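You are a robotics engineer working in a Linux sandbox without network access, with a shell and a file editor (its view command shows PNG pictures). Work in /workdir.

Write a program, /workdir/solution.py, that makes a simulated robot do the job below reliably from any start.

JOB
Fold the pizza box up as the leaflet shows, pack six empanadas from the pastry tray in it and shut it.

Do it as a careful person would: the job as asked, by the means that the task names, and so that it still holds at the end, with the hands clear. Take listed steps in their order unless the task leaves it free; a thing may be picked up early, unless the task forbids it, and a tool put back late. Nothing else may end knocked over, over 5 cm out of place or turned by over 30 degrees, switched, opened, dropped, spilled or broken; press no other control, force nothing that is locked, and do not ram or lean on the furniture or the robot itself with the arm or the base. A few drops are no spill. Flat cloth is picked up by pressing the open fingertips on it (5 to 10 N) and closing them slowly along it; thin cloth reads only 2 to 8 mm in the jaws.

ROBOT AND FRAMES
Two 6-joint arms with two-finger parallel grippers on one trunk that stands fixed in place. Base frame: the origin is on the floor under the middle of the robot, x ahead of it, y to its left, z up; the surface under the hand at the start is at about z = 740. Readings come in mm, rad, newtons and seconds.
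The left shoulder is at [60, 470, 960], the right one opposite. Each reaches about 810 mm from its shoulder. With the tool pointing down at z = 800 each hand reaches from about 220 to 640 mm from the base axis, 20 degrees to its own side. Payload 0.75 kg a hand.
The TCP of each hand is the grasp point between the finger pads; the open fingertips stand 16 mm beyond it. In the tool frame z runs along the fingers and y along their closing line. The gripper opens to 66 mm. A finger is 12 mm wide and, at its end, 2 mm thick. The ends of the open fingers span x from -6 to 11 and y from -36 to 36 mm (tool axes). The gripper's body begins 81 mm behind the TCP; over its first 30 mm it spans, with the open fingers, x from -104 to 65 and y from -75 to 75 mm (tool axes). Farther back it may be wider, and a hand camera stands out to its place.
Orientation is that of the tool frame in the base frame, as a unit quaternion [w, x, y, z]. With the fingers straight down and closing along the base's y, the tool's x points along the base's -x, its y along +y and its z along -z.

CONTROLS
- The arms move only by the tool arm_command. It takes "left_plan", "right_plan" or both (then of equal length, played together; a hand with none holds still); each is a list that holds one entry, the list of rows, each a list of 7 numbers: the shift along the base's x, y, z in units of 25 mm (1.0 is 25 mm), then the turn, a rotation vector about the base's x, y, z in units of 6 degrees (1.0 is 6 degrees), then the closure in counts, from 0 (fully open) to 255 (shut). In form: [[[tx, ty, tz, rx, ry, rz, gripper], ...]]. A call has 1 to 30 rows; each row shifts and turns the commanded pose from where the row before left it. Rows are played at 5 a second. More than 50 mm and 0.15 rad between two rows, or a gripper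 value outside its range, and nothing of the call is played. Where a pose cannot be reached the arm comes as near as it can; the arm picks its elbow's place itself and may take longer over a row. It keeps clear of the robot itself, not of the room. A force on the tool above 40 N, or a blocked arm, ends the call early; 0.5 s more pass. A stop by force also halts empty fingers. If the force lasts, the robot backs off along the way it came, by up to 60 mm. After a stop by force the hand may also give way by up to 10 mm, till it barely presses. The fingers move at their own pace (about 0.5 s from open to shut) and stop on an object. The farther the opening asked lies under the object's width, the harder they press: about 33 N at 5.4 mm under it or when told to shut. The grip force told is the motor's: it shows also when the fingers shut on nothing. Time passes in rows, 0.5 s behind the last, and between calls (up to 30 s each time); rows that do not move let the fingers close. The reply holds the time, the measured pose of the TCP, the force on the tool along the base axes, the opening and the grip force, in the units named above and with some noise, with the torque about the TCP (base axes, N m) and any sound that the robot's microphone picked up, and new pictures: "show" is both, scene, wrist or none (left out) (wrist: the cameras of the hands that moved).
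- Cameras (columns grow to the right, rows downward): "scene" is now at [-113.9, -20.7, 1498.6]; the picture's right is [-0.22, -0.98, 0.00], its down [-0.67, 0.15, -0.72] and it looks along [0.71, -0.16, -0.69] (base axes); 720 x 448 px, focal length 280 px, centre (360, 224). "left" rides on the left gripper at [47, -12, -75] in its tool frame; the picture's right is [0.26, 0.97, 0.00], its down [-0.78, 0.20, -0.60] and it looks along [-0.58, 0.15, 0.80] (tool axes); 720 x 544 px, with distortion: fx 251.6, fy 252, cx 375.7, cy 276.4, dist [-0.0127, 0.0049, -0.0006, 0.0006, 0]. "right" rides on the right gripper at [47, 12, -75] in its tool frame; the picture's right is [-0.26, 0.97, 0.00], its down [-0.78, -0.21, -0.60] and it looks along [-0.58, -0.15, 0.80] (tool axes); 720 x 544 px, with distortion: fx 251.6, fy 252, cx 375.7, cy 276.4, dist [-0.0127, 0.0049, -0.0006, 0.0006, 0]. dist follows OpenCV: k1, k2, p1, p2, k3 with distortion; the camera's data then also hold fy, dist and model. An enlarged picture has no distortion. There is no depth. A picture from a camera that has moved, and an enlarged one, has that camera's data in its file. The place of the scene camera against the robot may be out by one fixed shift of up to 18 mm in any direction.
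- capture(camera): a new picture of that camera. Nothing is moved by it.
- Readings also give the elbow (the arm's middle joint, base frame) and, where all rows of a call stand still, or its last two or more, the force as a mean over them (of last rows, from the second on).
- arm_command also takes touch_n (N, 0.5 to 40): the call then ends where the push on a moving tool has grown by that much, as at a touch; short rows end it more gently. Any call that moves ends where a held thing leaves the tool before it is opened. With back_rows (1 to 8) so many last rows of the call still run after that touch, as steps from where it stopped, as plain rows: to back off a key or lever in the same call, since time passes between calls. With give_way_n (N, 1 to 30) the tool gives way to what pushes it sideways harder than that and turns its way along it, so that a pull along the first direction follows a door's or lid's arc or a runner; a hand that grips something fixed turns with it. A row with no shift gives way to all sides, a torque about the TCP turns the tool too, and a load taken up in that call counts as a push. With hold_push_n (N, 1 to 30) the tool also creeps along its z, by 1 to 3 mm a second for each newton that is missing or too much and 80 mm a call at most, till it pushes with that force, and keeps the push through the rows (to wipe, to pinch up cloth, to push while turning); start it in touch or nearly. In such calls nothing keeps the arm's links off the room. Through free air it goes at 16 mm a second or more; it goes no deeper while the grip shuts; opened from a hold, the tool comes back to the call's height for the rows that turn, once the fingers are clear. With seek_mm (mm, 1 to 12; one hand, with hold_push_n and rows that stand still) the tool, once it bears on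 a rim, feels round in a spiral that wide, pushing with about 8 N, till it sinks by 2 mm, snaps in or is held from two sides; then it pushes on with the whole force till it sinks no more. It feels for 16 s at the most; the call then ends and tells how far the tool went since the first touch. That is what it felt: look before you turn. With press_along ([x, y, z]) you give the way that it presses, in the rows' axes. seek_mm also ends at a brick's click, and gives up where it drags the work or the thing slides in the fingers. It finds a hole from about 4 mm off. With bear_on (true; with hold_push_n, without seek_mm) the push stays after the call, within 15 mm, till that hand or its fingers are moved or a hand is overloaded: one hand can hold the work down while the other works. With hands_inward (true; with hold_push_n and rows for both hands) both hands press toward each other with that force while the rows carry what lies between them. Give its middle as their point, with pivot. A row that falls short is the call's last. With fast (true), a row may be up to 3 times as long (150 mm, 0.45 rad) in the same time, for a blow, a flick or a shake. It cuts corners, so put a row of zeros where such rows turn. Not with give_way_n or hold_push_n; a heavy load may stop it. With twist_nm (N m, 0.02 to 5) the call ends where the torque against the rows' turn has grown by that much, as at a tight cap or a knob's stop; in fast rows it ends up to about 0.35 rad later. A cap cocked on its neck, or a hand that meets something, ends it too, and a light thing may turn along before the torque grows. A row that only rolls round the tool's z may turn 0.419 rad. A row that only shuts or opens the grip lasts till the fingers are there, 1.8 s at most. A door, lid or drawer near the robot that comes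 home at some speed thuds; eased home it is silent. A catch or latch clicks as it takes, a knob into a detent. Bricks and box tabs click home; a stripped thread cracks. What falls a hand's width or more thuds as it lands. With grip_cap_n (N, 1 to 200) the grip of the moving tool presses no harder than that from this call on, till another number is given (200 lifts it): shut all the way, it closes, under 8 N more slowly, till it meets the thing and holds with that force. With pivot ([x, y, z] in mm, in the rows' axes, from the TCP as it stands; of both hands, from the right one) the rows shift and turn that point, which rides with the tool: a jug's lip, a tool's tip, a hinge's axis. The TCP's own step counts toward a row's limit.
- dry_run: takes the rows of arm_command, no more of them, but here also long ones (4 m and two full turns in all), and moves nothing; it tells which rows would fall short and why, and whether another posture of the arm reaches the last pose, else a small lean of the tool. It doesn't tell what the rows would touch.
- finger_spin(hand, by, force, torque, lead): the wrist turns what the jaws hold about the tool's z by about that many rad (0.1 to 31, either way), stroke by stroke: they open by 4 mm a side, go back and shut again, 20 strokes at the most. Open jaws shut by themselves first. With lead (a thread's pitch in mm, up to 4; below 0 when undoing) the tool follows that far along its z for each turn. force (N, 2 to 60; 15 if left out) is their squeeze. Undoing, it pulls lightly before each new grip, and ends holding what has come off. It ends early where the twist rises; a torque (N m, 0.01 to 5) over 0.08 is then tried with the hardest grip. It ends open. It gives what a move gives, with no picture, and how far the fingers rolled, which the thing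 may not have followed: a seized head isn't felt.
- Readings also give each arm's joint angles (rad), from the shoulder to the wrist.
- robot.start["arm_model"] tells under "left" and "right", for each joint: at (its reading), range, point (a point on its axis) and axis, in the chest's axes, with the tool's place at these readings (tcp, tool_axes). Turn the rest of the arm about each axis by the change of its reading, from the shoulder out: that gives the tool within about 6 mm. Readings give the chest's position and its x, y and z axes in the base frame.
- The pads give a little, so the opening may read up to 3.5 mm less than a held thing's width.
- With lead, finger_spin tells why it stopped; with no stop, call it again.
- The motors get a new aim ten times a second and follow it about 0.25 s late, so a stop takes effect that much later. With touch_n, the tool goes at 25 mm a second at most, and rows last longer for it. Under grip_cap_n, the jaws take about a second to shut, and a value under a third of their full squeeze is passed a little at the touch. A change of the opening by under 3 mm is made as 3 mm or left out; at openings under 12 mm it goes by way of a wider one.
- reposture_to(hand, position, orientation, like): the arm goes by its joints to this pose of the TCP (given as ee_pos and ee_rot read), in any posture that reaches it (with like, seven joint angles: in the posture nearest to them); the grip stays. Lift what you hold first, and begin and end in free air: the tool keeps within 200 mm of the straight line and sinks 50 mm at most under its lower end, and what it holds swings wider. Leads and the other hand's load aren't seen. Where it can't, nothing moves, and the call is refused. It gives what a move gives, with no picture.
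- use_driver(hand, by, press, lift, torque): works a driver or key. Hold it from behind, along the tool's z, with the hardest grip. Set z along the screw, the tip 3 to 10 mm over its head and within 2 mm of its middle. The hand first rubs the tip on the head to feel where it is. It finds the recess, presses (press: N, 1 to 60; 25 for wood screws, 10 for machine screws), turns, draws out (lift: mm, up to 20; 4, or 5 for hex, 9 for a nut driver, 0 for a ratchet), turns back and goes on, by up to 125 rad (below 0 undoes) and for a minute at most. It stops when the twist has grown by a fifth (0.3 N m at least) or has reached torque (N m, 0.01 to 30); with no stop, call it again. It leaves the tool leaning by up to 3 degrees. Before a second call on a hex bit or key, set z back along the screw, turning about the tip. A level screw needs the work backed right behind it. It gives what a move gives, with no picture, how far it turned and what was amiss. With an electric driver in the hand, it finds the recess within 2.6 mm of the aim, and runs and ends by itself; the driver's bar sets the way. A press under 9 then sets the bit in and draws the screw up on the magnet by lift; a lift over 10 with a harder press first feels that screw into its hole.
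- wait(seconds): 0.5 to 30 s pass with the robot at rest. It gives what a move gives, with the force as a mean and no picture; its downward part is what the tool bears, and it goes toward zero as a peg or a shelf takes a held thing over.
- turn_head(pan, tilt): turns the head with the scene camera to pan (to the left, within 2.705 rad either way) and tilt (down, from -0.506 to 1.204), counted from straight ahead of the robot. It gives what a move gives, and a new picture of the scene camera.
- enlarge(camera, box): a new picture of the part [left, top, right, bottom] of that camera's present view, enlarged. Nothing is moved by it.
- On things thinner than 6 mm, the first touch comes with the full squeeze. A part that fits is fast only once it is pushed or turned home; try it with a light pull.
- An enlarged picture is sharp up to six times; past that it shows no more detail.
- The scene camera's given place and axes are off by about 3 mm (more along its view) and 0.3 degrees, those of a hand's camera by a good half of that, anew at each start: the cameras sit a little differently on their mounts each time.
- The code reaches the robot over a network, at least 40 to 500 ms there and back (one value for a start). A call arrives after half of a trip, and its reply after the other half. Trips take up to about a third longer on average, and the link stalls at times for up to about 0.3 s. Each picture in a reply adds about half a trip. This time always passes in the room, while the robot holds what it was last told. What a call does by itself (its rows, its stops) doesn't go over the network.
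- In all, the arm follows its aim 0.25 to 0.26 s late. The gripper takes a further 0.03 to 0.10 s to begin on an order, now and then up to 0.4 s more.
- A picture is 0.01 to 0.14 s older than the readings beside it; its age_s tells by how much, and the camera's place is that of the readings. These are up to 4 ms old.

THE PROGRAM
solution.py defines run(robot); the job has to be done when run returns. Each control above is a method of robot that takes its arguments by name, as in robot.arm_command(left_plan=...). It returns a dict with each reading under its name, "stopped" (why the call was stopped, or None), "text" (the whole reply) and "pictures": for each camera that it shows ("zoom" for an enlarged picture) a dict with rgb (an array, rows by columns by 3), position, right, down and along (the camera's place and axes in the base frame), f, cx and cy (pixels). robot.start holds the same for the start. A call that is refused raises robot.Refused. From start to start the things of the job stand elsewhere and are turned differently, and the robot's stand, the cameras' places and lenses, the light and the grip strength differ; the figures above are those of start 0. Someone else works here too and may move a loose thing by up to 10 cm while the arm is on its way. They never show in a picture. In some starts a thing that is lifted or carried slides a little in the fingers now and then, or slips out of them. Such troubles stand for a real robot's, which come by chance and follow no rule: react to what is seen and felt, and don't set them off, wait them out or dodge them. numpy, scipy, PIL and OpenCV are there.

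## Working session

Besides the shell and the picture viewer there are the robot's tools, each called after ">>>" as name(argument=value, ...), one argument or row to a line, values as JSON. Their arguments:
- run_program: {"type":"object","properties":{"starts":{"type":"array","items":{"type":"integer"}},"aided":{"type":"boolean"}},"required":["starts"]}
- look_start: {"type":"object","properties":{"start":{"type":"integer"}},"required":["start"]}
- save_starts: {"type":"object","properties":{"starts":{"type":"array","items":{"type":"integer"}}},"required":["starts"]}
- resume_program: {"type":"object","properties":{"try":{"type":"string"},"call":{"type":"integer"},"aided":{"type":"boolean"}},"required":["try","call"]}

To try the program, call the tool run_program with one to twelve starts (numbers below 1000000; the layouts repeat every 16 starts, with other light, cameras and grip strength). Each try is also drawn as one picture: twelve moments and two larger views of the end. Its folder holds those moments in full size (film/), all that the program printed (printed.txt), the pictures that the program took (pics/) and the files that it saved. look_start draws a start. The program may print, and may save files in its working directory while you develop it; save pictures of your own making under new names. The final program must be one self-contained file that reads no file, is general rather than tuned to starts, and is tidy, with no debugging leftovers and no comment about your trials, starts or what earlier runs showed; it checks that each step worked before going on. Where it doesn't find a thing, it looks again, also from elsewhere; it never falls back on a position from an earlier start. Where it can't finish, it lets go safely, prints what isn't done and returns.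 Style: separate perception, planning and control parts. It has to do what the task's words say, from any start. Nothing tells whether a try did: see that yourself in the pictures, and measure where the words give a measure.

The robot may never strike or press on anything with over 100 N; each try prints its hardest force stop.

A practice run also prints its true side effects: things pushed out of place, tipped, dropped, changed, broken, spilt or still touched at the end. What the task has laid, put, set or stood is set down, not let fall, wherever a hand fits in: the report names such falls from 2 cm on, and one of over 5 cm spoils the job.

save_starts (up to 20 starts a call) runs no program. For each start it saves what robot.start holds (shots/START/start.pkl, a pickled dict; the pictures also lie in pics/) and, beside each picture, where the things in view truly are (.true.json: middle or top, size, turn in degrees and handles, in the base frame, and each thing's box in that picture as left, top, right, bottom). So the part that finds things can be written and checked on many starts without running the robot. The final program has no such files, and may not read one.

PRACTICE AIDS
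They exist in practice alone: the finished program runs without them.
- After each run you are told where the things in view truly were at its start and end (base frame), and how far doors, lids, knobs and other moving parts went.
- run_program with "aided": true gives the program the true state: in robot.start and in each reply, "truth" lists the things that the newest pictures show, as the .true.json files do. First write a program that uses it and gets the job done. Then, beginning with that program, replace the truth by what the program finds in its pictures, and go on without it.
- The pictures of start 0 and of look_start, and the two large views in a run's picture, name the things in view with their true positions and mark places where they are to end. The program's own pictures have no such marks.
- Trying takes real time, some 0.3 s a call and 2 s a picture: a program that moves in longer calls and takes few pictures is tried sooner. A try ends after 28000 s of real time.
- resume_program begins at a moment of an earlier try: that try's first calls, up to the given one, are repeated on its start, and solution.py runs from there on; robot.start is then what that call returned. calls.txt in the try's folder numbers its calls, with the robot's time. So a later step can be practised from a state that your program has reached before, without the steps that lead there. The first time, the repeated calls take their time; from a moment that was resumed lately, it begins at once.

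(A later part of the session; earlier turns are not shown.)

```bash
cd /workdir && for d in runs/058_*; do echo $d; grep -E '^T ' $d/out.txt | cut -c1-140; done | head -60
```

```text
runs/058_start11
T N21 cap12 r0 -2.8 r1 3 rows 2: land F10 lvl 5.0 dx -1.7 g59.5 n12 ->  phi 7.5/7 g59.3 n12 dx -1.3 F19 #73
T N21 cap20 r0 -2.8 r1 3 rows 2: land F5 lvl 5.1 dx -4.6 g57.8 n6 ->  phi 6.5/7 g52.8 n10 dx -2.8 F18 #84
T N30 cap25 r0 -2.8 r1 3 rows 2: land F7 lvl 4.5 dx -0.0 g60.5 n13 ->  phi 6.9/7 g52.8 n8 dx -3.7 F26 #92
T N21 cap20 r0 -4.5 r1 3 rows 2: land F9 lvl 6.8 dx -4.9 g57.6 n4 ->  phi 5.9/9 g49.2 n2 dx -3.2 F15 #101
T N21 cap20 r0 -1.2 r1 3 rows 2: land F5 lvl 4.6 dx -1.3 g60.5 n13 ->  phi 6.2/5 g58.1 n12 dx -2.0 F18 #109
T N21 cap12 r0 -2.8 r1 8 rows 3: land F11 lvl 5.1 dx -3.9 g56.4 n4 ->  phi 12.3/13 g52.8 n12 dx -2.7 F22 #118
T N21 cap20 r0 -2.8 r1 8 rows 3: land F10 lvl 5.3 dx -3.4 g57.6 n6 ->  phi 12.5/13 g53.8 n11 dx -2.2 F17 #127
T N30 cap25 r0 -2.8 r1 8 rows 3: land F8 lvl 5.4 dx -2.4 g60.2 n13 ->  phi 13.7/14 g59.5 n17 dx -1.9 F23 #135
T N21 cap20 r0 -2.8 r1 8 rows 2: land F10 lvl 4.7 dx -2.2 g59.3 n10 ->  phi 12.6/14 g57.6 n5 dx -2.1 F7 #143
T N21 cap20 r0 -2.8 r1 8 rows 8: land F7 lvl 4.8 dx -1.9 g59.8 n13 ->  phi 13.8/14 g59.0 n18 dx -1.4 F17 #151
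T N21 cap20 r0 -1.2 r1 8 rows 3: land F10 lvl 4.6 dx -1.7 g60.0 n13 ->  phi -0.0/12 g53.3 n0 dx -3.0 F20 #159
T N21 cap20 r0 -4.5 r1 8 rows 3: land F18 lvl 6.7 dx -7.3 g56.4 n0 ->  phi -0.0/14 g44.6 n0 dx -7.8 F16 #168
runs/058_start13
T N21 cap12 r0 -2.8 r1 3 rows 2: land F8 lvl 2.6 dx -0.4 g60.8 n10 ->  phi 7.4/7 g60.8 n10 dx -0.4 F15 #68
T N21 cap20 r0 -2.8 r1 3 rows 2: land F6 lvl 2.3 dx -2.1 g60.5 n16 ->  phi 7.8/7 g60.1 n18 dx -2.2 F16 #76
T N30 cap25 r0 -2.8 r1 3 rows 2: land F4 lvl 2.6 dx -2.3 g60.1 n13 ->  phi 6.6/7 g55.8 n6 dx -3.6 F21 #84
T N21 cap20 r0 -4.5 r1 3 rows 2: land F12 lvl 4.7 dx -7.0 g56.9 n2 ->  phi 6.9/8 g48.6 n6 dx -4.4 F15 #93
T N21 cap20 r0 -1.2 r1 3 rows 2: land F11 lvl 4.0 dx -4.5 g56.9 n2 ->  phi 3.5/5 g49.3 n2 dx -4.8 F15 #102
T N21 cap12 r0 -2.8 r1 8 rows 3: land F10 lvl 3.3 dx -3.1 g58.7 n9 ->  phi 14.3/13 g58.3 n10 dx 0.3 F16 #115
T N21 cap20 r0 -2.8 r1 8 rows 3: land F6 lvl 2.6 dx -1.4 g60.8 n16 ->  phi 12.5/14 g56.2 n5 dx -3.2 F15 #123
T N30 cap25 r0 -2.8 r1 8 rows 3: land F8 lvl 2.7 dx -1.4 g60.5 n12 ->  phi 12.3/14 g54.7 n3 dx -4.6 F21 #131
T N21 cap20 r0 -2.8 r1 8 rows 2: land F8 lvl 2.7 dx -2.6 g60.5 n16 ->  phi 12.9/13 g56.9 n16 dx -1.8 F19 #140
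T N21 cap20 r0 -2.8 r1 8 rows 8: land F8 lvl 2.9 dx -2.4 g60.5 n13 ->  phi 12.0/14 g52.2 n5 dx -5.3 F17 #148
T N21 cap20 r0 -1.2 r1 8 rows 3: land F15 lvl 2.6 dx -0.9 g62.3 n20 ->  phi 10.9/12 g60.5 n18 dx -1.7 F26 #156
T N21 cap20 r0 -4.5 r1 8 rows 3: land F15 lvl 5.0 dx -6.1 g56.2 n2 ->  phi 0.0/14 g46.1 n0 dx -2.7 F14 #165
runs/058_start3
T N21 cap12 r0 -2.8 r1 3 rows 2: land F15 lvl 4.6 dx -2.5 g59.2 n6 ->  phi 7.2/7 g58.9 n11 dx -2.2 F20 #67
T N21 cap20 r0 -2.8 r1 3 rows 2: land F8 lvl 5.3 dx -2.1 g59.4 n6 ->  phi 7.1/7 g58.5 n12 dx -1.8 F17 #75
T N30 cap25 r0 -2.8 r1 3 rows 2: land F13 lvl 5.4 dx -3.5 g59.5 n9 ->  phi 7.3/7 g59.1 n23 dx 0.1 F27 #84
T N21 cap20 r0 -4.5 r1 3 rows 2: land F12 lvl 6.9 dx -6.1 g57.8 n4 ->  phi 7.0/8 g49.7 n5 dx -4.2 F17 #93
T N21 cap20 r0 -1.2 r1 3 rows 2: land F10 lvl 5.1 dx -0.5 g60.5 n12 ->  phi 1.2/5 g52.9 n0 dx -4.0 F20 #101
T N21 cap12 r0 -2.8 r1 8 rows 3: land F10 lvl 5.3 dx -2.6 g58.6 n7 ->  phi 14.4/13 g57.9 n10 dx 0.4 F20 #110
T N21 cap20 r0 -2.8 r1 8 rows 3: land F12 lvl 6.2 dx -4.1 g56.5 n1 ->  phi -0.0/13 g48.6 n0 dx -3.0 F18 #119
T N30 cap25 r0 -2.8 r1 8 rows 3: land F9 lvl 5.2 dx 2.1 g65.3 n0 -> STOP phi 0.0/14 g65.3 n0 dx 2.1 F6 #126
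T N21 cap20 r0 -2.8 r1 8 rows 2: land F8 lvl 5.3 dx -3.1 g58.6 n6 ->  phi 14.1/13 g55.5 n11 dx -1.1 F18 #135
T N21 cap20 r0 -2.8 r1 8 rows 8: land F15 lvl 6.0 dx -4.0 g57.1 n3 ->  phi 11.6/13 g51.9 n4 dx -2.6 F19 #144
T N21 cap20 r0 -1.2 r1 8 rows 3: land F8 lvl 5.3 dx -0.5 g60.3 n10 ->  phi 11.6/12 g59.8 n12 dx -0.3 F19 #152
T N21 cap20 r0 -4.5 r1 8 rows 3: land F13 lvl 7.3 dx -7.2 g57.8 n3 ->  phi 10.6/14 g47.6 n2 dx -4.2 F17 #161
runs/058_start4
T N21 cap12 r0 -2.8 r1 3 rows 2: land F9 lvl 4.3 dx -3.0 g58.6 n7 ->  phi 6.9/7 g55.9 n10 dx -2.1 F19 #80
T N21 cap20 r0 -2.8 r1 3 rows 2: land F6 lvl 4.0 dx -2.3 g59.4 n10 ->  phi 7.6/7 g59.1 n15 dx -1.9 F18 #88
T N30 cap25 r0 -2.8 r1 3 rows 2: land F6 lvl 4.4 dx -2.9 g59.9 n13 ->  phi 6.6/7 g54.0 n9 dx -3.2 F28 #97
T N21 cap20 r0 -4.5 r1 3 rows 2: land F12 lvl 5.6 dx -7.2 g57.0 n4 ->  phi 1.2/8 g47.2 n0 dx -3.9 F18 #106
T N21 cap20 r0 -1.2 r1 3 rows 2: land F8 lvl 3.7 dx -1.3 g60.5 n13 ->  phi 6.7/5 g60.2 n18 dx -1.2 F19 #114
T N21 cap12 r0 -2.8 r1 8 rows 3: land F11 lvl 4.5 dx -1.6 g59.9 n13 ->  phi 13.5/14 g59.4 n11 dx -1.2 F22 #122
T N21 cap20 r0 -2.8 r1 8 rows 3: land F13 lvl 4.4 dx -2.9 g59.1 n10 ->  phi 12.4/13 g54.8 n11 dx -1.6 F20 #131
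T N30 cap25 r0 -2.8 r1 8 rows 3: land F8 lvl 3.7 dx 1.7 g65.3 n1 -> STOP phi 0.5/14 g65.3 n1 dx 1.7 F-0 #138
T N21 cap20 r0 -2.8 r1 8 rows 2: land F9 lvl 4.6 dx -3.7 g57.5 n5 ->  phi 12.5/13 g54.5 n14 dx -0.9 F17 #147
T N21 cap20 r0 -2.8 r1 8 rows 8: land F12 lvl 3.6 dx -2.3 g59.4 n10 ->  phi 13.5/14 g58.6 n13 dx -1.6 F21 #155
T N21 cap20 r0 -1.2 r1 8 rows 3: land F4 lvl 3.4 dx 0.6 g61.8 n19 ->  phi 0.0/12 g55.1 n0 dx -0.2 F16 #163
T N21 cap20 r0 -4.5 r1 8 rows 3: land F9 lvl 5.8 dx -6.7 g57.2 n4 ->  phi -0.0/14 g45.4 n0 dx -3.5 F15 #172
runs/058_start6
T N21 cap12 r0 -2.8 r1 3 rows 2: land F10 lvl 4.9 dx -1.3 g59.6 n11 ->  phi 7.5/7 g59.4 n10 dx -1.2 F18 #65
T N21 cap20 r0 -2.8 r1 3 rows 2: land F9 lvl 4.6 dx -1.9 g60.5 n11 ->  phi 6.4/7 g57.3 n8 dx -2.7 F17 #73
T N30 cap25 r0 -2.8 r1 3 rows 2: land F8 lvl 4.6 dx -0.1 g60.5 n12 ->  phi 8.3/7 g60.1 n16 dx 0.0 F24 #81
T N21 cap20 r0 -4.5 r1 3 rows 2: land F14 lvl 7.4 dx -5.5 g56.9 n2 ->  phi 1.1/9 g47.2 n0 dx -4.9 F16 #90
T N21 cap20 r0 -1.2 r1 3 rows 2: land F16 lvl 4.5 dx -0.1 g60.3 n12 ->  phi 6.8/5 g59.8 n16 dx -0.1 F16 #98
T N21 cap12 r0 -2.8 r1 8 rows 3: land F16 lvl 5.2 dx -2.0 g59.4 n11 ->  phi 14.0/14 g58.8 n11 dx -1.6 F19 #106
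T N21 cap20 r0 -2.8 r1 8 rows 3: land F8 lvl 4.8 dx -1.7 g60.1 n11 ->  phi 13.6/14 g59.4 n14 dx -1.3 F17 #114
```

```bash
cd /workdir; wc -l src/*.py; cat src/10_geometry.py src/20_box.py
```

```text
   75 src/10_geometry.py
  125 src/20_box.py
  238 src/30_view.py
   75 src/40_things.py
   65 src/45_eyes.py
  320 src/50_arm.py
  315 src/60_plan.py
  514 src/70_job.py
 1727 total
"""Folds a pizza box from its flat blank, packs six empanadas in it and shuts it.

Parts: geometry, box model, perception, arm control, planning, job.
Lengths are in mm, forces in N, and angles in degrees unless they are joint angles.
"""
import copy
import itertools
import re
from collections import namedtuple
from contextlib import suppress
from functools import partial

import cv2
import numpy as np
from scipy.ndimage import binary_fill_holes, map_coordinates
from scipy.spatial.transform import Rotation

TABLE = 740.0
UP = np.array([0.0, 0.0, 1.0])
DOWN = np.diag([-1.0, 1.0, -1.0])       # fingers down, closing along y
norm = np.linalg.norm


class Failure(Exception):
    """A step of the job could not be done."""


class Blocked(Failure):
    """A hand met something or could not reach its pose."""


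# =============================================================================
# Geometry
# =============================================================================

def cos(angle):
    return np.cos(np.radians(angle))


def sin(angle):
    return np.sin(np.radians(angle))


def rx(angle):
    c, s = cos(angle), sin(angle)
    return np.array([[1, 0, 0], [0, c, -s], [0, s, c]])


def ry(angle):
    c, s = cos(angle), sin(angle)
    return np.array([[c, 0, s], [0, 1, 0], [-s, 0, c]])


def rz(angle):
    c, s = cos(angle), sin(angle)
    return np.array([[c, -s, 0], [s, c, 0], [0, 0, 1]])


def rotvec(matrix):
    return Rotation.from_matrix(matrix).as_rotvec()


def rotation(vector):
    return cv2.Rodrigues(np.asarray(vector, float))[0]


def wrap(angle, period=360.0):
    return (angle + period / 2) % period - period / 2


def swing(angle):
    """Direction, as (inward, up), of a panel that has been folded up by this angle."""
    return np.array([-cos(angle), sin(angle)])


# =============================================================================
# Box model
#
# Box frame: origin under the middle of the base, +Y toward the front wall,
# +X toward the far side. Panels are given as they lie in the flat blank.
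# =============================================================================

CARD = 3.0
SIDE_X, EAR_Y, WALL_Y, WING_X = 126.5, 108.2, 111.6, 122.0
WALL, TOP, INNER, LID, SIDE, WING, FLAP = 49.3, 6.6, 47.0, 213.1, 49.5, 40.3, 41.2
TOP_Y = WALL_Y + WALL
INNER_Y = TOP_Y + TOP
FLAP_Y = -(WALL_Y + WALL + LID)


class Panel:
    """A stiff piece of card, hinged to its parent, with points along its outline."""

    def __init__(self, parent, hinge, out, outline, creases, holes=()):
        self.parent = parent
        self.hinge = np.array([*hinge, CARD / 2])
        self.out = np.array([*out, 0.0])
        self.axis = np.cross(self.out, UP)
        self.outline = np.array(outline, float)
        self.length = float(((self.outline - hinge) @ out).max())
        points, normals, cut = [], [], []
        for k, ring in enumerate(np.array(ring, float) for ring in (outline, *holes)):
            sense = np.sign(cv2.contourArea(ring.astype(np.float32), True)) * (-1 if k else 1)
            for i, (a, b) in enumerate(zip(ring, np.roll(ring, -1, axis=0))):
                size = norm(b - a)
                for t in np.linspace(2.5, size - 2.5, int(size / 6) + 1) if size > 9 else []:
                    points.append(a + t * (b - a) / size)
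                    normals.append(sense * np.array([b[1] - a[1], a[0] - b[0]]) / size)
                    cut.append(k > 0 or i not in creases)
        self.points, self.normals = np.reshape(points, (-1, 2)), np.reshape(normals, (-1, 2))
        self.cut = np.array(cut, bool)
        hull = cv2.convexHull(self.outline.astype(np.float32))[:, 0].astype(float)
        sides = np.roll(hull, -1, axis=0) - hull
        self.bounds = np.c_[sides[:, 1], -sides[:, 0]] / norm(sides, axis=1)[:, None]
        self.limits = np.sum(self.bounds * hull, axis=1)


def make_panels():
    def mirrored(half):
        return half + [(-x, y) for x, y in reversed(half)]

    slots = [[(s * 52, 102.7), (s * 88, 102.7), (s * 88, 106.5), (s * 52, 106.5)] for s in (1, -1)]
    panels = {"base": Panel(None, (0, 0), (1, 0),
                            mirrored([(SIDE_X, -WALL_Y), (SIDE_X, WALL_Y)]), range(4), slots)}
    for name, s in (("far", 1), ("near", -1)):
        panels[name + " side"] = Panel(
            "base", (s * SIDE_X, 0), (s, 0),
            [(s * SIDE_X, -EAR_Y), (s * 176, -EAR_Y), (s * 176, EAR_Y), (s * SIDE_X, EAR_Y)],
            (0, 2, 3))
        for end, e, tip, shoulder in (("front", 1, 167.9, 147.7), ("back", -1, 163.2, 144.4)):
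            outline = [(130.5, EAR_Y), (130.5, tip), (164.2, tip), (174.1, shoulder), (174.1, EAR_Y)]
            panels[f"{name} {end} ear"] = Panel(name + " side", (s * SIDE_X, e * EAR_Y), (0, e),
                                                [(s * x, e * y) for x, y in outline], (4,))
    panels["front wall"] = Panel("base", (0, WALL_Y), (0, 1),
                                 mirrored([(128.7, WALL_Y), (128.7, TOP_Y)]), (1, 3))
    panels["wall top"] = Panel("front wall", (0, TOP_Y), (0, 1),
                               mirrored([(124.4, TOP_Y), (124.4, INNER_Y)]), (1, 3))
    panels["inner wall"] = Panel(
        "wall top", (0, INNER_Y), (0, 1),
        mirrored([(124.4, INNER_Y), (121.7, 214.3), (88, 214.3), (86, 217.4), (57, 217.4),
                  (55, 214.5)]), (11,))
    panels["back wall"] = Panel("base", (0, -WALL_Y), (0, -1),
                                mirrored([(127.6, -WALL_Y), (127.6, -TOP_Y)]), (1, 3))
    panels["lid"] = Panel("back wall", (0, -TOP_Y), (0, -1),
                          mirrored([(WING_X, -TOP_Y), (WING_X, FLAP_Y)]), range(4))
    for name, s in (("far", 1), ("near", -1)):
        outline = [(WING_X, -166.4), (132, -173), (147, -185.5), (162.3, -210), (162.3, -353),
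                   (WING_X, -367.9)]
        panels[name + " wing"] = Panel("lid", (s * WING_X, 0), (s, 0),
                                       [(s * x, y) for x, y in outline], (5,))
    panels["flap"] = Panel("lid", (0, FLAP_Y), (0, -1),
                           mirrored([(116.5, FLAP_Y), (105, FLAP_Y - FLAP)]), (3,))
    return panels


PANELS = make_panels()


class Box:
    """Where the box stands (x, y, yaw) and how far each of its creases is folded."""

    def __init__(self, x, y, yaw):
        self.state = {"x": x, "y": y, "yaw": yaw, **dict.fromkeys(PANELS, 0.0)}

    def __getitem__(self, name):
        return self.state[name]

    def changed(self, values):
        box = copy.copy(self)
        box.state = {**self.state, **values}
        return box

    @property
    def origin(self):
        return np.array([self["x"], self["y"], TABLE])

    @property
    def axes(self):
        return rz(self["yaw"])

    def at(self, x, y, z):
        return self.origin + self.axes @ [x, y, z]

    def local(self, point):
        return (point - self.origin) @ self.axes

    def frames(self):
        """For each panel, the turn and shift that take it from the flat blank to its place."""
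        frames = {None: (self.axes, self.origin)}
        for name, panel in PANELS.items():
            turn, shift = frames[panel.parent]
            fold = rotation(panel.axis * np.radians(self[name]))
            frames[name] = (turn @ fold, shift + turn @ (panel.hinge - fold @ panel.hinge))
        return [frames[name] for name in PANELS]

    def outlines(self):
        return [np.c_[panel.outline, np.full(len(panel.outline), CARD / 2)] @ turn.T + shift
                for panel, (turn, shift) in zip(PANELS.values(), self.frames())]
```

```bash
cd /workdir; cat src/50_arm.py src/60_plan.py
```

```text
# =============================================================================
# Arm control
# =============================================================================

SIDES = {"left": -1, "right": 1}
OPEN, TIP = 66.0, 16.0
LINKS = np.array([[0, 0, 0], [0, 0, 0], [59.55, 0, 300], [0, 0, 300], [0, 0, 0], [0, 0, 199.7]])
ROLLS = (True, False, False, True, False, True)
LOWEST = np.array([-3.01, -1.77, 0.08, -3.01, 0.0, -3.01])
HIGHEST = np.array([3.01, 1.18, 3.06, 3.01, 2.15, 3.01])
FRICTION = np.radians([0.17, 0.3, 0.42, 0.16, 0.2, 0.2])     # by which the joints trail
LOADED_FRICTION = np.radians([0, 0.75, 0, 0, 0, 0])
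SAG = np.radians([0, 1.15, 0.35, 0.35, 0.25, 0])
STIFFNESS = np.array([180.0, 205, 230, 70, 120, 30])          # N m / rad

Pose = namedtuple("Pose", "point axes gap wrench", defaults=(np.zeros(6),))
Shot = namedtuple("Shot", "view joints place axes")     # with the camera's place on the hand


def tip_pose(tip, axes, gap, force=(0, 0, 0), finger=0, asked=None):
    """The pose that has a fingertip (finger +1 or -1; 0: between them) push at a point."""
    lever = axes @ [0, finger * gap / 2, TIP]
    return Pose(tip - lever, axes, gap if asked is None else asked,
                np.r_[force, np.cross(lever, force) / 1000])


def shifted(pose, shift, gap=None):
    return Pose(pose.point + shift, pose.axes, pose.gap if gap is None else gap)


def shoulder(hand):
    return np.array([60.0, -470.0 * SIDES[hand], 960.0])


def forward(hand, joints):
    """TCP, tool axes, Jacobian and the share of the arm's weight that each joint bears."""
    point, axes, places, spins = shoulder(hand), np.eye(3), [], []
    for angle, link, roll in zip(np.degrees(joints), LINKS, ROLLS):
        point = point + axes @ link
        places.append(point)
        spins.append(SIDES[hand] * axes[:, 2] if roll else axes[:, 1])
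        axes = axes @ (rz(SIDES[hand] * angle) if roll else ry(angle))
    places, spins = np.array(places), np.array(spins)
    weight = np.zeros(6)
    for centre, count, mass in (((places[1] + places[2]) / 2, 2, 0.8),
                                ((places[2] + places[3]) / 2, 3, 0.6),
                                (places[3], 3, 0.4), (places[3] + 100 * axes[:, 2], 6, 0.8)):
        lever = centre - places[:count]
        weight[:count] += mass * (spins[:count, 1] * lever[:, 0] - spins[:count, 0] * lever[:, 1])
    jacobian = np.vstack([np.cross(spins, point - places).T, spins.T])
    return point, axes, jacobian, weight / [1, 700, 450, 60, 60, 30]


def inverse(hand, point, axes):
    """The joint angles that bring the TCP to a pose with elbow up and wrist bent down, or None."""
    wrist = point - LINKS[5, 2] * axes[:, 2] - shoulder(hand)
    upper, lower, offset = norm(LINKS[2]), LINKS[3, 2], np.arctan2(LINKS[2, 0], LINKS[2, 2])
    cosine = (wrist @ wrist - upper ** 2 - lower ** 2) / (2 * upper * lower)
    if abs(cosine) > 1:
        return None
    bend, heading = np.arccos(cosine), np.arctan2(wrist[1], wrist[0])
    pitch = (np.arctan2(norm(wrist[:2]), wrist[2])
             - np.arctan2(lower * np.sin(bend), upper + lower * np.cos(bend)))
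    rest = (rz(np.degrees(heading)) @ ry(np.degrees(pitch + bend))).T @ axes
    side = SIDES[hand]
    joints = np.array([side * heading, pitch - offset, bend + offset,
                       side * np.arctan2(rest[1, 2], rest[0, 2]),
                       np.arccos(np.clip(rest[2, 2], -1, 1)),
                       side * np.arctan2(rest[2, 1], -rest[2, 0])])
    return joints if (joints > LOWEST).all() and (joints < HIGHEST).all() else None


class Calibration:
    """What a hand's readings are out by, as learnt from the places that its camera saw from."""

    SPREAD = np.r_[np.radians([1, 1, 1, 3, 3, 3]),              # zero points of the joints
                   np.radians([0.1, 0.3, 1, 0.3, 0.3, 0.1]),    # their give under the arm's weight
                   12, 12, 4,                                   # place of the shoulder
                   1.5, 1.5, 2.5]                               # place of the camera on the hand

    def __init__(self, hand):
        self.hand, self.samples = hand, []
        self.values, self.nearby = np.zeros(len(self.SPREAD)), np.zeros(3)

    @property
    def base(self):
        return self.values[12:15]

    @property
    def mount(self):
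        return self.values[15:]

    def offsets(self, weight):
        return self.values[:6] + self.values[6:12] * weight

    def true(self, joints):
        point, axes, _, _ = forward(self.hand, joints + self.offsets(forward(self.hand, joints)[3]))
        return point + self.base + self.nearby, axes

    def solve(self, pose):
        """The readings at which the hand truly has a pose, or None."""
        joints = inverse(self.hand, pose.point - self.base - self.nearby, pose.axes)
        return None if joints is None else joints - self.offsets(forward(self.hand, joints)[3])

    def camera(self, shot):
        """A hand's picture, with its camera where it truly was as far as is known."""
        point, axes = self.true(shot.joints)
        view = copy.copy(shot.view)
        view.position, view.axes = point + axes @ (self.mount + shot.place), axes @ shot.axes
        return view

    def learn(self, sightings):
        """Takes in pairs of a hand's picture and the view that it turned out to be."""
        for shot, seen in sightings:
            axes = seen.axes @ shot.axes.T
            self.samples.append((shot.joints, forward(self.hand, shot.joints)[3],
                                 seen.position - axes @ shot.place, axes))
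        scale, miss = np.array([1, 1, 1, 200, 200, 200]) / 0.7, np.zeros(6)
        for width in (60, 25, 10, 6, 4):
            normal, right = np.diag(self.SPREAD ** -2), -self.values / self.SPREAD ** 2
            for joints, weight, point, axes in self.samples[:7] + self.samples[7:][-25:]:
                tcp, tool, jacobian, _ = forward(self.hand, joints + self.offsets(weight))
                miss = np.r_[point - tcp - self.base - tool @ self.mount, rotvec(axes @ tool.T)]
                slope = scale[:, None] * np.c_[jacobian, jacobian * weight, np.eye(6, 3),
                                               np.eye(6, 3) @ tool]
                trust = 1 / (1 + (norm(scale * miss) / width) ** 2)
                normal += trust * slope.T @ slope
                right += trust * slope.T @ (scale * miss)
            self.values = self.values + np.linalg.solve(normal, right)
        self.nearby = 0.7 * np.clip(miss[:3], -3, 3) * (len(sightings) == 1)

    def shift(self, shift):
        self.values[12:15] += shift
        self.samples = [(q, weight, point + shift, axes) for q, weight, point, axes in self.samples]


class Link:
    """The robot, with its newest readings and the number of clicks that it has heard."""

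    def __init__(self, robot):
        self.robot, self.readings, self.clicks = robot, robot.start, 0

    def call(self, name, **arguments):
        reply = getattr(self.robot, name)(**arguments)
        if "right_ee_pos" in reply:
            self.readings = reply
        self.clicks += sum(line.count("click") for line in reply["text"].splitlines()
                           if "heard" in line)
        return reply

    def wait(self, seconds):
        self.call("wait", seconds=seconds)


class Arm:
    """Moves a soft arm to true poses, allowing for its sag, its friction and the push asked for."""

    def __init__(self, link, hand):
        self.link, self.hand, self.model = link, hand, Calibration(hand)
        self.heading = np.zeros(6)
        self.restart(OPEN)
        self.command = forward(hand, self.joints - SAG * forward(hand, self.joints)[3])[:2]

    def restart(self, gap):
        """Takes up from the measured pose, as the robot does after a stop."""
        self.command, self.joints = self.read_pose(), self.read_joints()
        self.goal = Pose(*self.model.true(self.joints), gap)
        self.bias, self.load = (np.zeros(3), np.eye(3)), np.zeros(6)

    def read(self, name):
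        return np.array(self.link.readings[f"{self.hand}_{name}"], float)

    def read_pose(self):
        return self.read("ee_pos"), Rotation.from_quat(np.roll(self.read("ee_rot"), -1)).as_matrix()

    def read_joints(self):
        joints = np.delete(self.read("joint angles"), 2)
        point, _, jacobian, _ = forward(self.hand, joints)
        slope = jacobian[:3]
        return joints + np.linalg.solve(slope.T @ slope + 1e4 * np.eye(6),
                                        slope.T @ (self.read("ee_pos") - point))

    @property
    def gap(self):
        return float(self.read("finger_gap"))

    @property
    def pose(self):
        return Pose(*self.model.true(self.read_joints()), self.gap)

    def fingertip(self, finger=0):
        point, axes, gap, _ = self.pose
        return point + axes @ [0, finger * gap / 2, TIP]

    def shoot(self):
        view = View(self.link.call("capture", camera=self.hand)["pictures"][self.hand])
        point, axes = self.read_pose()
        return Shot(view, self.read_joints(), (view.position - point) @ axes, axes.T @ view.axes)

    def view(self):
        return self.model.camera(self.shoot())

    def learn(self, sightings):
        self.model.learn(sightings)
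        self.goal = Pose(*self.model.true(self.joints), *self.goal[2:])

    def solve(self, pose):
        joints = self.model.solve(pose)
        if joints is None:
            raise Blocked(f"the {self.hand} hand cannot reach {pose.point.round()}")
        return joints

    def rows(self, joints, gap, wrench=np.zeros(6)):
        """Rows that take the command on to where the joints come to rest at these readings."""
        _, _, jacobian, weight = forward(self.hand, joints)
        load = jacobian.T @ (wrench / [1000, 1000, 1000, 1, 1, 1]) / STIFFNESS
        change = joints + load - self.joints - self.load
        self.heading = np.clip(self.heading + change / np.radians(0.08), -1, 1)
        self.joints, self.load = joints, load
        lag = FRICTION + LOADED_FRICTION * abs(weight - load * STIFFNESS / 7.3)
        point, axes, _, _ = forward(self.hand, joints + lag * self.heading - SAG * weight + load)
        point, axes = point - self.bias[0], axes @ self.bias[1].T
        shift, turn = point - self.command[0], np.degrees(rotvec(axes @ self.command[1].T))
        self.command = point, axes
        count = int(max(norm(shift) / 48, norm(turn) / 8.4)) + 1
        closure = np.clip(255 * (1 - gap / OPEN), 0, 255)
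        return [np.r_[shift / 25 / count, turn / 6 / count, closure].tolist()] * count

    def play(self, steps, hold, options):
        """Plays (joints, pose) steps. Gives how many were made and why it stopped, if it did."""
        rows, made = [], []
        for i, (joints, pose) in enumerate(steps):
            rows += self.rows(joints, pose.gap, pose.wrench)
            made += [i] * (len(rows) - len(made))
            self.goal = pose
        rows += [[0.0] * 6 + rows[-1][6:]] * hold
        made += [len(steps) - 1] * hold
        for first in range(0, len(rows), 30):
            reply = self.link.call("arm_command", **options,
                                   **{f"{self.hand}_plan": [rows[first:first + 30]]})
            stop = reply["stopped"] or "".join(re.findall("out of reach.*", reply["text"]))
            if stop:
                row = re.search(r"row (\d+)", stop)
                index = made[min(first + int(row[1]) - 1 if row else first, len(made) - 1)]
                self.restart(steps[index][1].gap)
                return index, stop
        return len(steps), None

    def line(self, poses, step, turn):
        """Steps along straight lines through the poses."""
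        steps, start = [], self.goal
        for pose in poses:
            shift, spin = pose.point - start.point, rotvec(pose.axes @ start.axes.T)
            wrench = pose.wrench - start.wrench
            count = max(1, norm(shift) / step, np.degrees(norm(spin)) / turn, norm(wrench[:3]) / 8)
            for t in np.linspace(0, 1, int(np.ceil(count)) + 1)[1:]:
                between = Pose(start.point + t * shift, rotation(t * spin) @ start.axes,
                               start.gap + t * (pose.gap - start.gap), start.wrench + t * wrench)
                steps.append((self.solve(between), between))
            start = pose
        return steps

    def attempt(self, *poses, step=25, turn=6, hold=1, **options):
        """Goes through the poses until anything stops the hand. Tells whether it came through."""
        return self.play(self.line(poses, step, turn), hold, options)[1] is None

    def follow(self, steps, hold, options):
        """Plays steps, going on where a thing has left the grip or a pose is just out of reach."""
        for _ in range(5):
            made, stop = self.play(steps, hold, options)
            if stop is None:
                return
            if "out of reach" in stop and norm(steps[made][1].point - self.goal.point) < 12:
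                made += 1
            elif "held thing" not in stop:
                break
            steps = steps[made:]
            if not steps:
                return
        raise Blocked(f"the {self.hand} hand was stopped")

    def push(self, *poses, step=25, turn=6, hold=1, **options):
        """Goes through the poses in touch with the work, whether or not it stays in the grip."""
        self.follow(self.line(poses, step, turn), hold, options)

    def move(self, *poses, **options):
        """Goes through the poses in free air, and notes what the arm then is off by."""
        self.push(*poses, **options)
        self.note_bias()

    def note_bias(self):
        point, axes, _, _ = forward(self.hand, self.read_joints())
        wanted_point, wanted_axes, _, _ = forward(self.hand, self.joints)
        self.nudge(wanted_point - point, wanted_axes.T @ axes)

    def nudge(self, shift, turn=np.eye(3)):
        self.bias = (self.bias[0] - shift, turn @ self.bias[1])

    def travel(self, pose, hold=1):
        """Goes to a pose by the joints, through free air, and no lower than the way's ends."""
        start, end = self.joints, self.solve(pose)
        floor = min(self.goal.point[2], pose.point[2])
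        count = int(max(abs(end - start) @ [18, 18, 14, 3, 5, 0], abs(end - start).sum() * 5,
                        abs(end - start).max() * 8)) + 1
        steps = []
        for t in np.linspace(0, 1, count + 1)[1:]:
            joints = start + t * (end - start)
            slope = forward(self.hand, joints)[2][:3, :3]
            lack = max(0, floor - self.model.true(joints)[0][2])
            joints[:3] += np.linalg.solve(slope.T @ slope + 900 * np.eye(3), slope[2] * lack)
            steps.append((joints, Pose(*self.model.true(joints), pose.gap)))
        self.follow(steps, hold, {})
        self.note_bias()

    def rise(self, height, gap=None):
        """Goes straight up till the TCP is at least this high over the table."""
        lift = max(0, TABLE + height - self.goal.point[2])
< truncated lines 318-330 >
...rns.
VIEWPOINTS = {
    "right": [((-60, -120, 240), 5, 5, 0), ((-30, -100, 115), 10, -10, 100),
              ((-80, -120, 110), 30, 20, 35), ((-30, 95, 120), 0, 30, 10),
              ((40, 60, 120), -30, -20, -35), ((20, -20, 130), 25, -20, -80),
              ((60, -190, 125), 15, 0, -85)],
    "left": [((-40, 250, 145), -20, 10, -40), ((-80, 170, 125), -25, 0, -50),
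             ((-5, 295, 235), -55, -15, -100), ((10, 155, 140), -40, -15, -120),
             ((0, 230, 150), -50, 20, -125), ((-10, 225, 220), -15, -25, -200),
             ((-30, 265, 130), -15, -20, -180)]}


def viewpoints(hand, box):
    origin = np.array([np.clip(box["x"], 370, 440), box["y"], TABLE])
    return [Pose(origin + place, rx(a) @ ry(b) @ rz(c) @ DOWN, OPEN)
            for place, a, b, c in VIEWPOINTS[hand]]


def stands(room, tray):
    """Where the box should stand for each part of the work: in reach, clear of leaflet and tray."""
    edge = float(tray[:, 1].min())
    return {"far side": (min(420, room - 202), min(-340, edge - 245)),
            "near side": (min(445, room - 134), min(-340, edge - 245)),
            "far ears": (min(410, room - 206), min(-370, edge - 245)),
            "wall top": (392, min(-305, edge - 245)),
            "front wall": (400, min(-262, edge - 188)),
            "lid": (min(425, room - 138), -335),
            "packing": (405, min(-215, edge - 138))}


def drift(before, after):
    """How far the front or the lid of the box lies from where it lay."""
    return max(norm(after.at(0, y, 0) - before.at(0, y, 0)) for y in (110, -290))


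def plan_drag(box, stand, reach, turn):
    """The spot of the card for a fingertip to drag next, and the box as it should then stand;
    None if it stands within reach of its place and is turned by less than turn."""
    away = norm(box.origin[:2] - stand)
    if abs(box["yaw"]) > turn and away < 60 + 10 * abs(box["yaw"]):
        side = -1 if box.at(-98, -345, 0)[0] > 315 else 1
        turned = box.changed({"yaw": box["yaw"] - np.clip(1.6 * box["yaw"], -16, 16)})
        x, y, _ = turned.origin + box.at(0, 60, 0) - turned.at(0, 60, 0)
        return (98 * side, -345), turned.changed({"x": x, "y": y})
    if away > reach:
        x, y = box.origin[:2] + (stand - box.origin[:2]) * (1.05 + 3 / away)
        return (0, -75), box.changed({"x": x, "y": y})
    return None


def drag_pose(box, spot, height, push=0):
    return tip_pose(box.at(*spot, CARD + height), ry(6) @ rz(90) @ DOWN, 0, -push * UP)


class Hinge:
    """Hand poses in the upright plane across a crease: x runs inward from it, and z up."""

    def __init__(self, box, x, y, heading, finger, tilt=0):
        self.origin, self.axes = box.at(x, y, 0), box.axes @ rz(heading)
        self.tilted, self.finger = box.axes @ ry(tilt) @ rz(heading), finger

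    def pose(self, x, z, roll, gap, force=(0, 0), asked=None, outer=False):
        """Has the inner (or outer) fingertip at x, z, with the hand leaning inward by roll."""
        axes = self.tilted @ ry(roll) @ rz(-90 * self.finger) @ DOWN
        return tip_pose(self.origin + self.axes @ [x, 0, z], axes, gap,
                        self.axes @ [force[0], 0, force[1]],
                        -self.finger if outer else self.finger, asked)

    def local(self, point):
        return ((point - self.origin) @ self.axes)[[0, 2]]


# A crease that is folded by strokes: where the hand works on it, the panel's length, which finger
# is the inner one, the angle to rest at, the angle to fold to, and for how long it is held there.
Crease = namedtuple("Crease", "panel x y heading length finger goal aim hold inset")
FAR_SIDE = Crease("far side", SIDE_X, 60, 180, SIDE, 1, 82, 145, 15, 42)
NEAR_SIDE = Crease("near side", -SIDE_X, 45, 0, SIDE, -1, 82, 145, 15, 42)
WALL_TOP = Crease("wall top", 0, TOP_Y, -90, TOP + INNER, -1, 43, 90, 4, 42)
FAR_WING = Crease("far wing", WING_X, -330, 180, WING, -1, 90, 158, 12, 46)
NEAR_WING = Crease("near wing", -WING_X, -330, 0, WING, 1, 90, 158, 12, 46)
LID_FLAP = Crease("flap", 0, FLAP_Y, 90, FLAP, 1, 52, 104, 8, 46)


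class Stroke:
    """One finger holds the card down inside a crease and the other bears on the panel's edge;
    the hand then rolls about the first fingertip, which lifts the edge, and the jaws fold it over.
    """

    PUSH, ROLL = 21.0, 45

    def __init__(self, box, crease, aim):
        self.hinge = Hinge(box, crease.x, crease.y, crease.heading, crease.finger)
        self.length, self.aim, self.level = crease.length, aim, CARD + 1.5
        self.angle = float(np.clip(box[crease.panel], 0, 88))
        self.roll = -2.8 if self.angle < 8 else -1.0
        self.inset = min(crease.inset, 62 - self.span(0, self.angle, self.roll))
        slack = 4 if self.angle < 30 else 6
        self.gap = min(OPEN, self.span(self.inset, self.angle, self.roll) + slack)

    def span(self, inset, angle, roll):
        """The opening at which the outer finger meets the panel's edge."""
        return (inset * cos(roll) + self.length * cos(angle - roll)
                + CARD / 2 * (sin(angle - roll) - sin(roll)))

    def lifted(self, roll):
        """The panel's angle after the hand has rolled this far with the edge stuck to the pad."""
        rise = self.length * sin(self.angle - self.roll) + self.inset * (sin(roll) - sin(self.roll))
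        return roll + np.degrees(np.arcsin(min(rise / self.length, 0.985)))

    def above(self, height, roll=None, gap=None, push=0):
        return self.hinge.pose(self.inset, self.level + height, self.roll if roll is None else roll,
                               self.gap if gap is None else gap, (0, -push))

    def hover(self):
        return self.above(HOVER, 0, OPEN)

    def folding(self, angle, roll, squeeze):
        """Holds the panel at an angle, asking for an opening that is too small by squeeze."""
        if angle - roll <= 90:
            gap = self.span(self.inset, angle, roll)
            return self.hinge.pose(self.inset, self.level, roll, gap, (0, -self.PUSH),
                                   max(0, gap - squeeze))
        lever = self.inset * sin(roll) / sin(angle - roll)
        gap = self.inset * cos(roll) + lever * cos(angle - roll) + 0.5
        push = self.PUSH * np.interp(angle, [135, 160], [1, 0.6])
        inner = self.hinge.pose(self.inset, self.level, roll, gap, (0, -push), max(0, gap - squeeze))
        outer = self.hinge.pose(0, 0, roll, gap, (0, 250 / lever * cos(angle)), outer=True)
        return inner._replace(wrench=inner.wrench + outer.wrench)

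    def grip(self):
        return self.folding(self.angle, self.roll, 6 if self.angle < 50 else 2)

    def fold(self):
        """The poses of the fold, and the angle and roll at its end."""
        last = self.ROLL
        while last > 20 and self.lifted(last) > self.aim:
            last -= 1
        rolls = np.linspace(self.roll, last, 13)[1:]
        firm = 12 if self.angle < 30 else 8
        angles = np.array([self.lifted(roll) for roll in rolls])
        if angles[-1] - last > 52:
            angles += (min(self.aim, last + 90) - angles[-1]) * np.linspace(0, 1, 12) ** 3
        squeezes = np.where(angles - rolls < 65, np.interp(rolls, [18, 45], [firm, 4]), 3)
        poses = [self.folding(*values) for values in zip(angles, rolls, squeezes)]
        end = angles[-1]
        if last + 89 <= end < self.aim and self.inset > 28:
            poses += [self.folding(angle, last, 3) for angle in np.linspace(end, self.aim, 4)[1:]]
            end = self.aim
        return poses, end, last

    def release(self, end, last):
        roll = last - (20 if end < 100 else 35)
        angle = max(end - 25, 0) if end < 50 else 0.55 * end
        gap = min(OPEN, self.span(self.inset, angle, roll) + 10)
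        return [self.folding(min(end, last + 90), last, 2), self.folding(angle, roll, 0),
                self.above(0, roll, gap, 0.6 * self.PUSH), self.above(0, roll, gap),
                self.above(8, roll, gap), self.above(8, min(roll, 10), min(OPEN, gap + 8))]


def ear_pose(box, ear, angle, height, gap, push=0):
    """The fingers astride an ear that is turned in by this angle."""
    side, end = 1 if "far" in ear else -1, 1 if "front" in ear else -1
    axes = box.axes @ ry(side * (90 - box[PANELS[ear].parent])) @ rz(side * end * angle)
    tip = box.at(side * SIDE_X, end * EAR_Y, CARD / 2) + axes @ [0, 34 * end, height]
    return tip_pose(tip, axes @ rz(-90 * side * end) @ DOWN, gap, -push * UP)


def front_hinge(box, along, finger=-1, tilt=0):
    return Hinge(box, along, WALL_Y, -90, finger, tilt)


def left_hinge(box):
    return front_hinge(box, -64, 1, -13)


def right_hinge(box):
    return front_hinge(box, 70, -1, 8)


def strip_pose(box, wall, top, inner, push=0, reach=31, clear=0):
    """The left hand's outer finger against the outside of wall top and inner wall."""
    total = wall + top + inner
    root = np.array([0, CARD / 2]) + WALL * swing(wall) + TOP * swing(wall + top)
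    if total > 54:
        spot = root + (reach - TOP) * swing(total) + (CARD / 2 + clear) * swing(total - 90)
    else:
        edge = root + INNER * swing(total) + CARD / 2 * swing(total - 90)
        spot = edge - (TOP + INNER - reach) * swing(54) + clear * swing(-36)
    return left_hinge(box).pose(
        *spot, np.interp(total, [60, 140, 180], [-36, -40, -45]),
        np.interp(total, [130, 165], [OPEN, 8]), push * swing(total + 90), outer=True)


def side_wall_pose(box, gap, back=0, push=0):
    """The left hand astride the near side wall, to hold the box down."""
    axes = box.axes @ rx(-33) @ rz(-90) @ DOWN
    return tip_pose(box.at(-SIDE_X, 50, 30) - back * axes[:, 2], axes, gap, -push * UP)


def wing_pose(box, angle, gap, back=0):
    """The right hand astride the near wing, with lid and back wall raised by this angle."""
    axes = box.axes @ rx(-0.42 * angle) @ ry(7) @ rz(90) @ DOWN
    spot = box.at(0, -WALL_Y, CARD / 2) + box.axes @ rx(-angle) @ [3 - WING_X, -WALL - 150, 24]
    return Pose(spot - (8 + back) * axes[:, 2], axes, gap)


def on_lid(wall, lid, reach):
    """The point (Y, z) of the lid that lies this far from its crease."""
    return np.array([-WALL_Y, CARD / 2]) + WALL * swing(wall) + reach * swing(wall + lid)


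def behind_pose(box, spot, lean=45, push=0):
    """The shut right hand, coming from behind the box, with its tip at a point (Y, z)."""
    return tip_pose(box.at(0, *spot), box.axes @ rx(lean) @ rz(90) @ DOWN, 0, -push * UP)


def lid_pose(box, wall, lid, reach, push=0, clear=0):
    """The right hand's tip on the outside of the lid."""
    spot = on_lid(wall, lid, reach) + (2 + clear) * swing(wall + lid - 90)
    return behind_pose(box, spot, np.interp(wall + lid, [60, 150], [45, 30]), push)


AJAR = 68


def tuck_pose(box, flap, depth=28, clear=0, push=0):
    """The shut left hand's slanted side against the flap's edge, with the lid ajar."""
    y, z = on_lid(90, AJAR, LID) + FLAP * swing(90 + AJAR + flap)
    tip = box.at(-40, y + 3.5 + clear - depth * np.tan(np.radians(10)), z - depth)
    return tip_pose(tip, box.axes @ rx(-30) @ DOWN, 0, box.axes @ [0, -push, 0])


SLOTS = [(x, y) for y in (-60, -2, 56) for x in (52, -52)]
BODY = np.array(list(itertools.product((-104, 65), (-75, 75), (-81, -111))), float)
TIPS = np.array(list(itertools.product((-6, 11), (-31, 31), (TIP,))), float)
CARRY, OVER_WALL = 44.0, 62.0


def grip_pose(empanada, spin, lean, tilt):
    """The fingers astride an empanada, their tips just clear of what it lies on."""
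    axes = rz(empanada.yaw + spin) @ ry(lean) @ rx(tilt) @ DOWN
    height = empanada.floor + 3.5 - 0.06 * abs(tilt) - (TIPS @ axes[2]).min()
    point = np.array([*empanada.centre, height])
    return Pose(point - np.array([*axes[:2, 2], 0]) * (height - empanada.floor - 12) / -axes[2, 2],
                axes, OPEN - abs(tilt) / 2)


def allowed(arm, pose, height, room):
    """The joints for a pose if the arm has it to spare and the hand's body is clear, else None."""
    body = pose.point + BODY @ pose.axes.T
    if body[:, 2].min() < TABLE + height or (body[:, 0] > room + 0.45 * (body[:, 2] - TABLE)).any():
        return None
    joints = arm.model.solve(pose)
    if joints is None or joints[2] < 0.68 or joints[4] < 0.2 or abs(joints[[3, 5]]).max() > 2.8:
        return None
    point, axes, _, _ = forward(arm.hand, joints)
    away, aside = np.degrees(np.arcsin([-axes[0, 2], abs(axes[1, 2])]))
    plate = np.interp(away, [-30, 0, 8, 24], [300, 255, 231, 215]) + aside * (0.4 if away > 0 else 0)
    return joints if point[0] + 8 * axes[0, 2] > plate else None


def plan_carry(arm, source, target, height, room):
    """The easiest pair of grip poses, with its cost, for taking an empanada to a place; or None."""
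    best = None
    for lean, tilt in itertools.product(range(-36, 37, 4), range(-18, 19, 6)):
        effort = abs(lean) + 3.5 * abs(tilt)
        if best and effort > best[0]:
            continue
        ends = [[(pose, joints) for pose in (grip_pose(thing, spin, lean, tilt) for spin in (0, 180))
                 if (joints := allowed(arm, pose, floor, room)) is not None]
                for thing, floor in ((source, 42), (target, height))]
        for (pick, a), (place, b) in itertools.product(*ends):
            cost = effort + 5 * abs(a - b).sum() + 3 * (abs(a[5]) + abs(b[5]))
            if np.degrees(norm(rotvec(pick.axes @ place.axes.T))) < 150 > np.degrees(abs(a[5] - b[5])):
                best = min(best or (np.inf,), (cost, pick, place), key=lambda plan: plan[0])
    return best


def carry_path(box, pick, place):
    """From pick to over place, low down except where the way crosses one of the box's walls."""
    spin, way = rotvec(place.axes @ pick.axes.T), place.point - pick.point
    poses = [shifted(pick, CARRY * UP, 0)]
    for t in np.linspace(0, 1, int(norm(way) / 25) + 2)[1:]:
        x, y, _ = box.local(pick.point + t * way)
        outside = max(abs(x) - SIDE_X, abs(y) - WALL_Y)
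        lift = np.interp(abs(outside), [65, 90], [OVER_WALL, CARRY])
        poses.append(Pose(pick.point + t * way + lift * UP, rotation(t * spin) @ pick.axes, 0))
    return poses


def free_spots(tray, others):
    """Places on the tray with room for an empanada and the fingers, nearest the right arm first."""
    spots = []
    for side in (tray[1] - tray[0], tray[2] - tray[1]):
        yaw = float(np.degrees(np.arctan2(side[1], side[0])))
        axes = rz(yaw)[:2, :2]
        low, high = (tray @ axes).min(axis=0) + [60, 48], (tray @ axes).max(axis=0) - [60, 48]
        for spot in itertools.product(*np.linspace(low, high, 9).T):
            centre = axes @ spot
            if not any(cv2.rotatedRectangleIntersection((tuple(centre), (108, 88), yaw),
                                                        (tuple(e.centre), (95, 47), e.yaw))[0]
                       for e in others):
                spots.append(Empanada(centre, yaw))
    return sorted(spots, key=lambda spot: norm(spot.centre - shoulder("right")[:2]))
```

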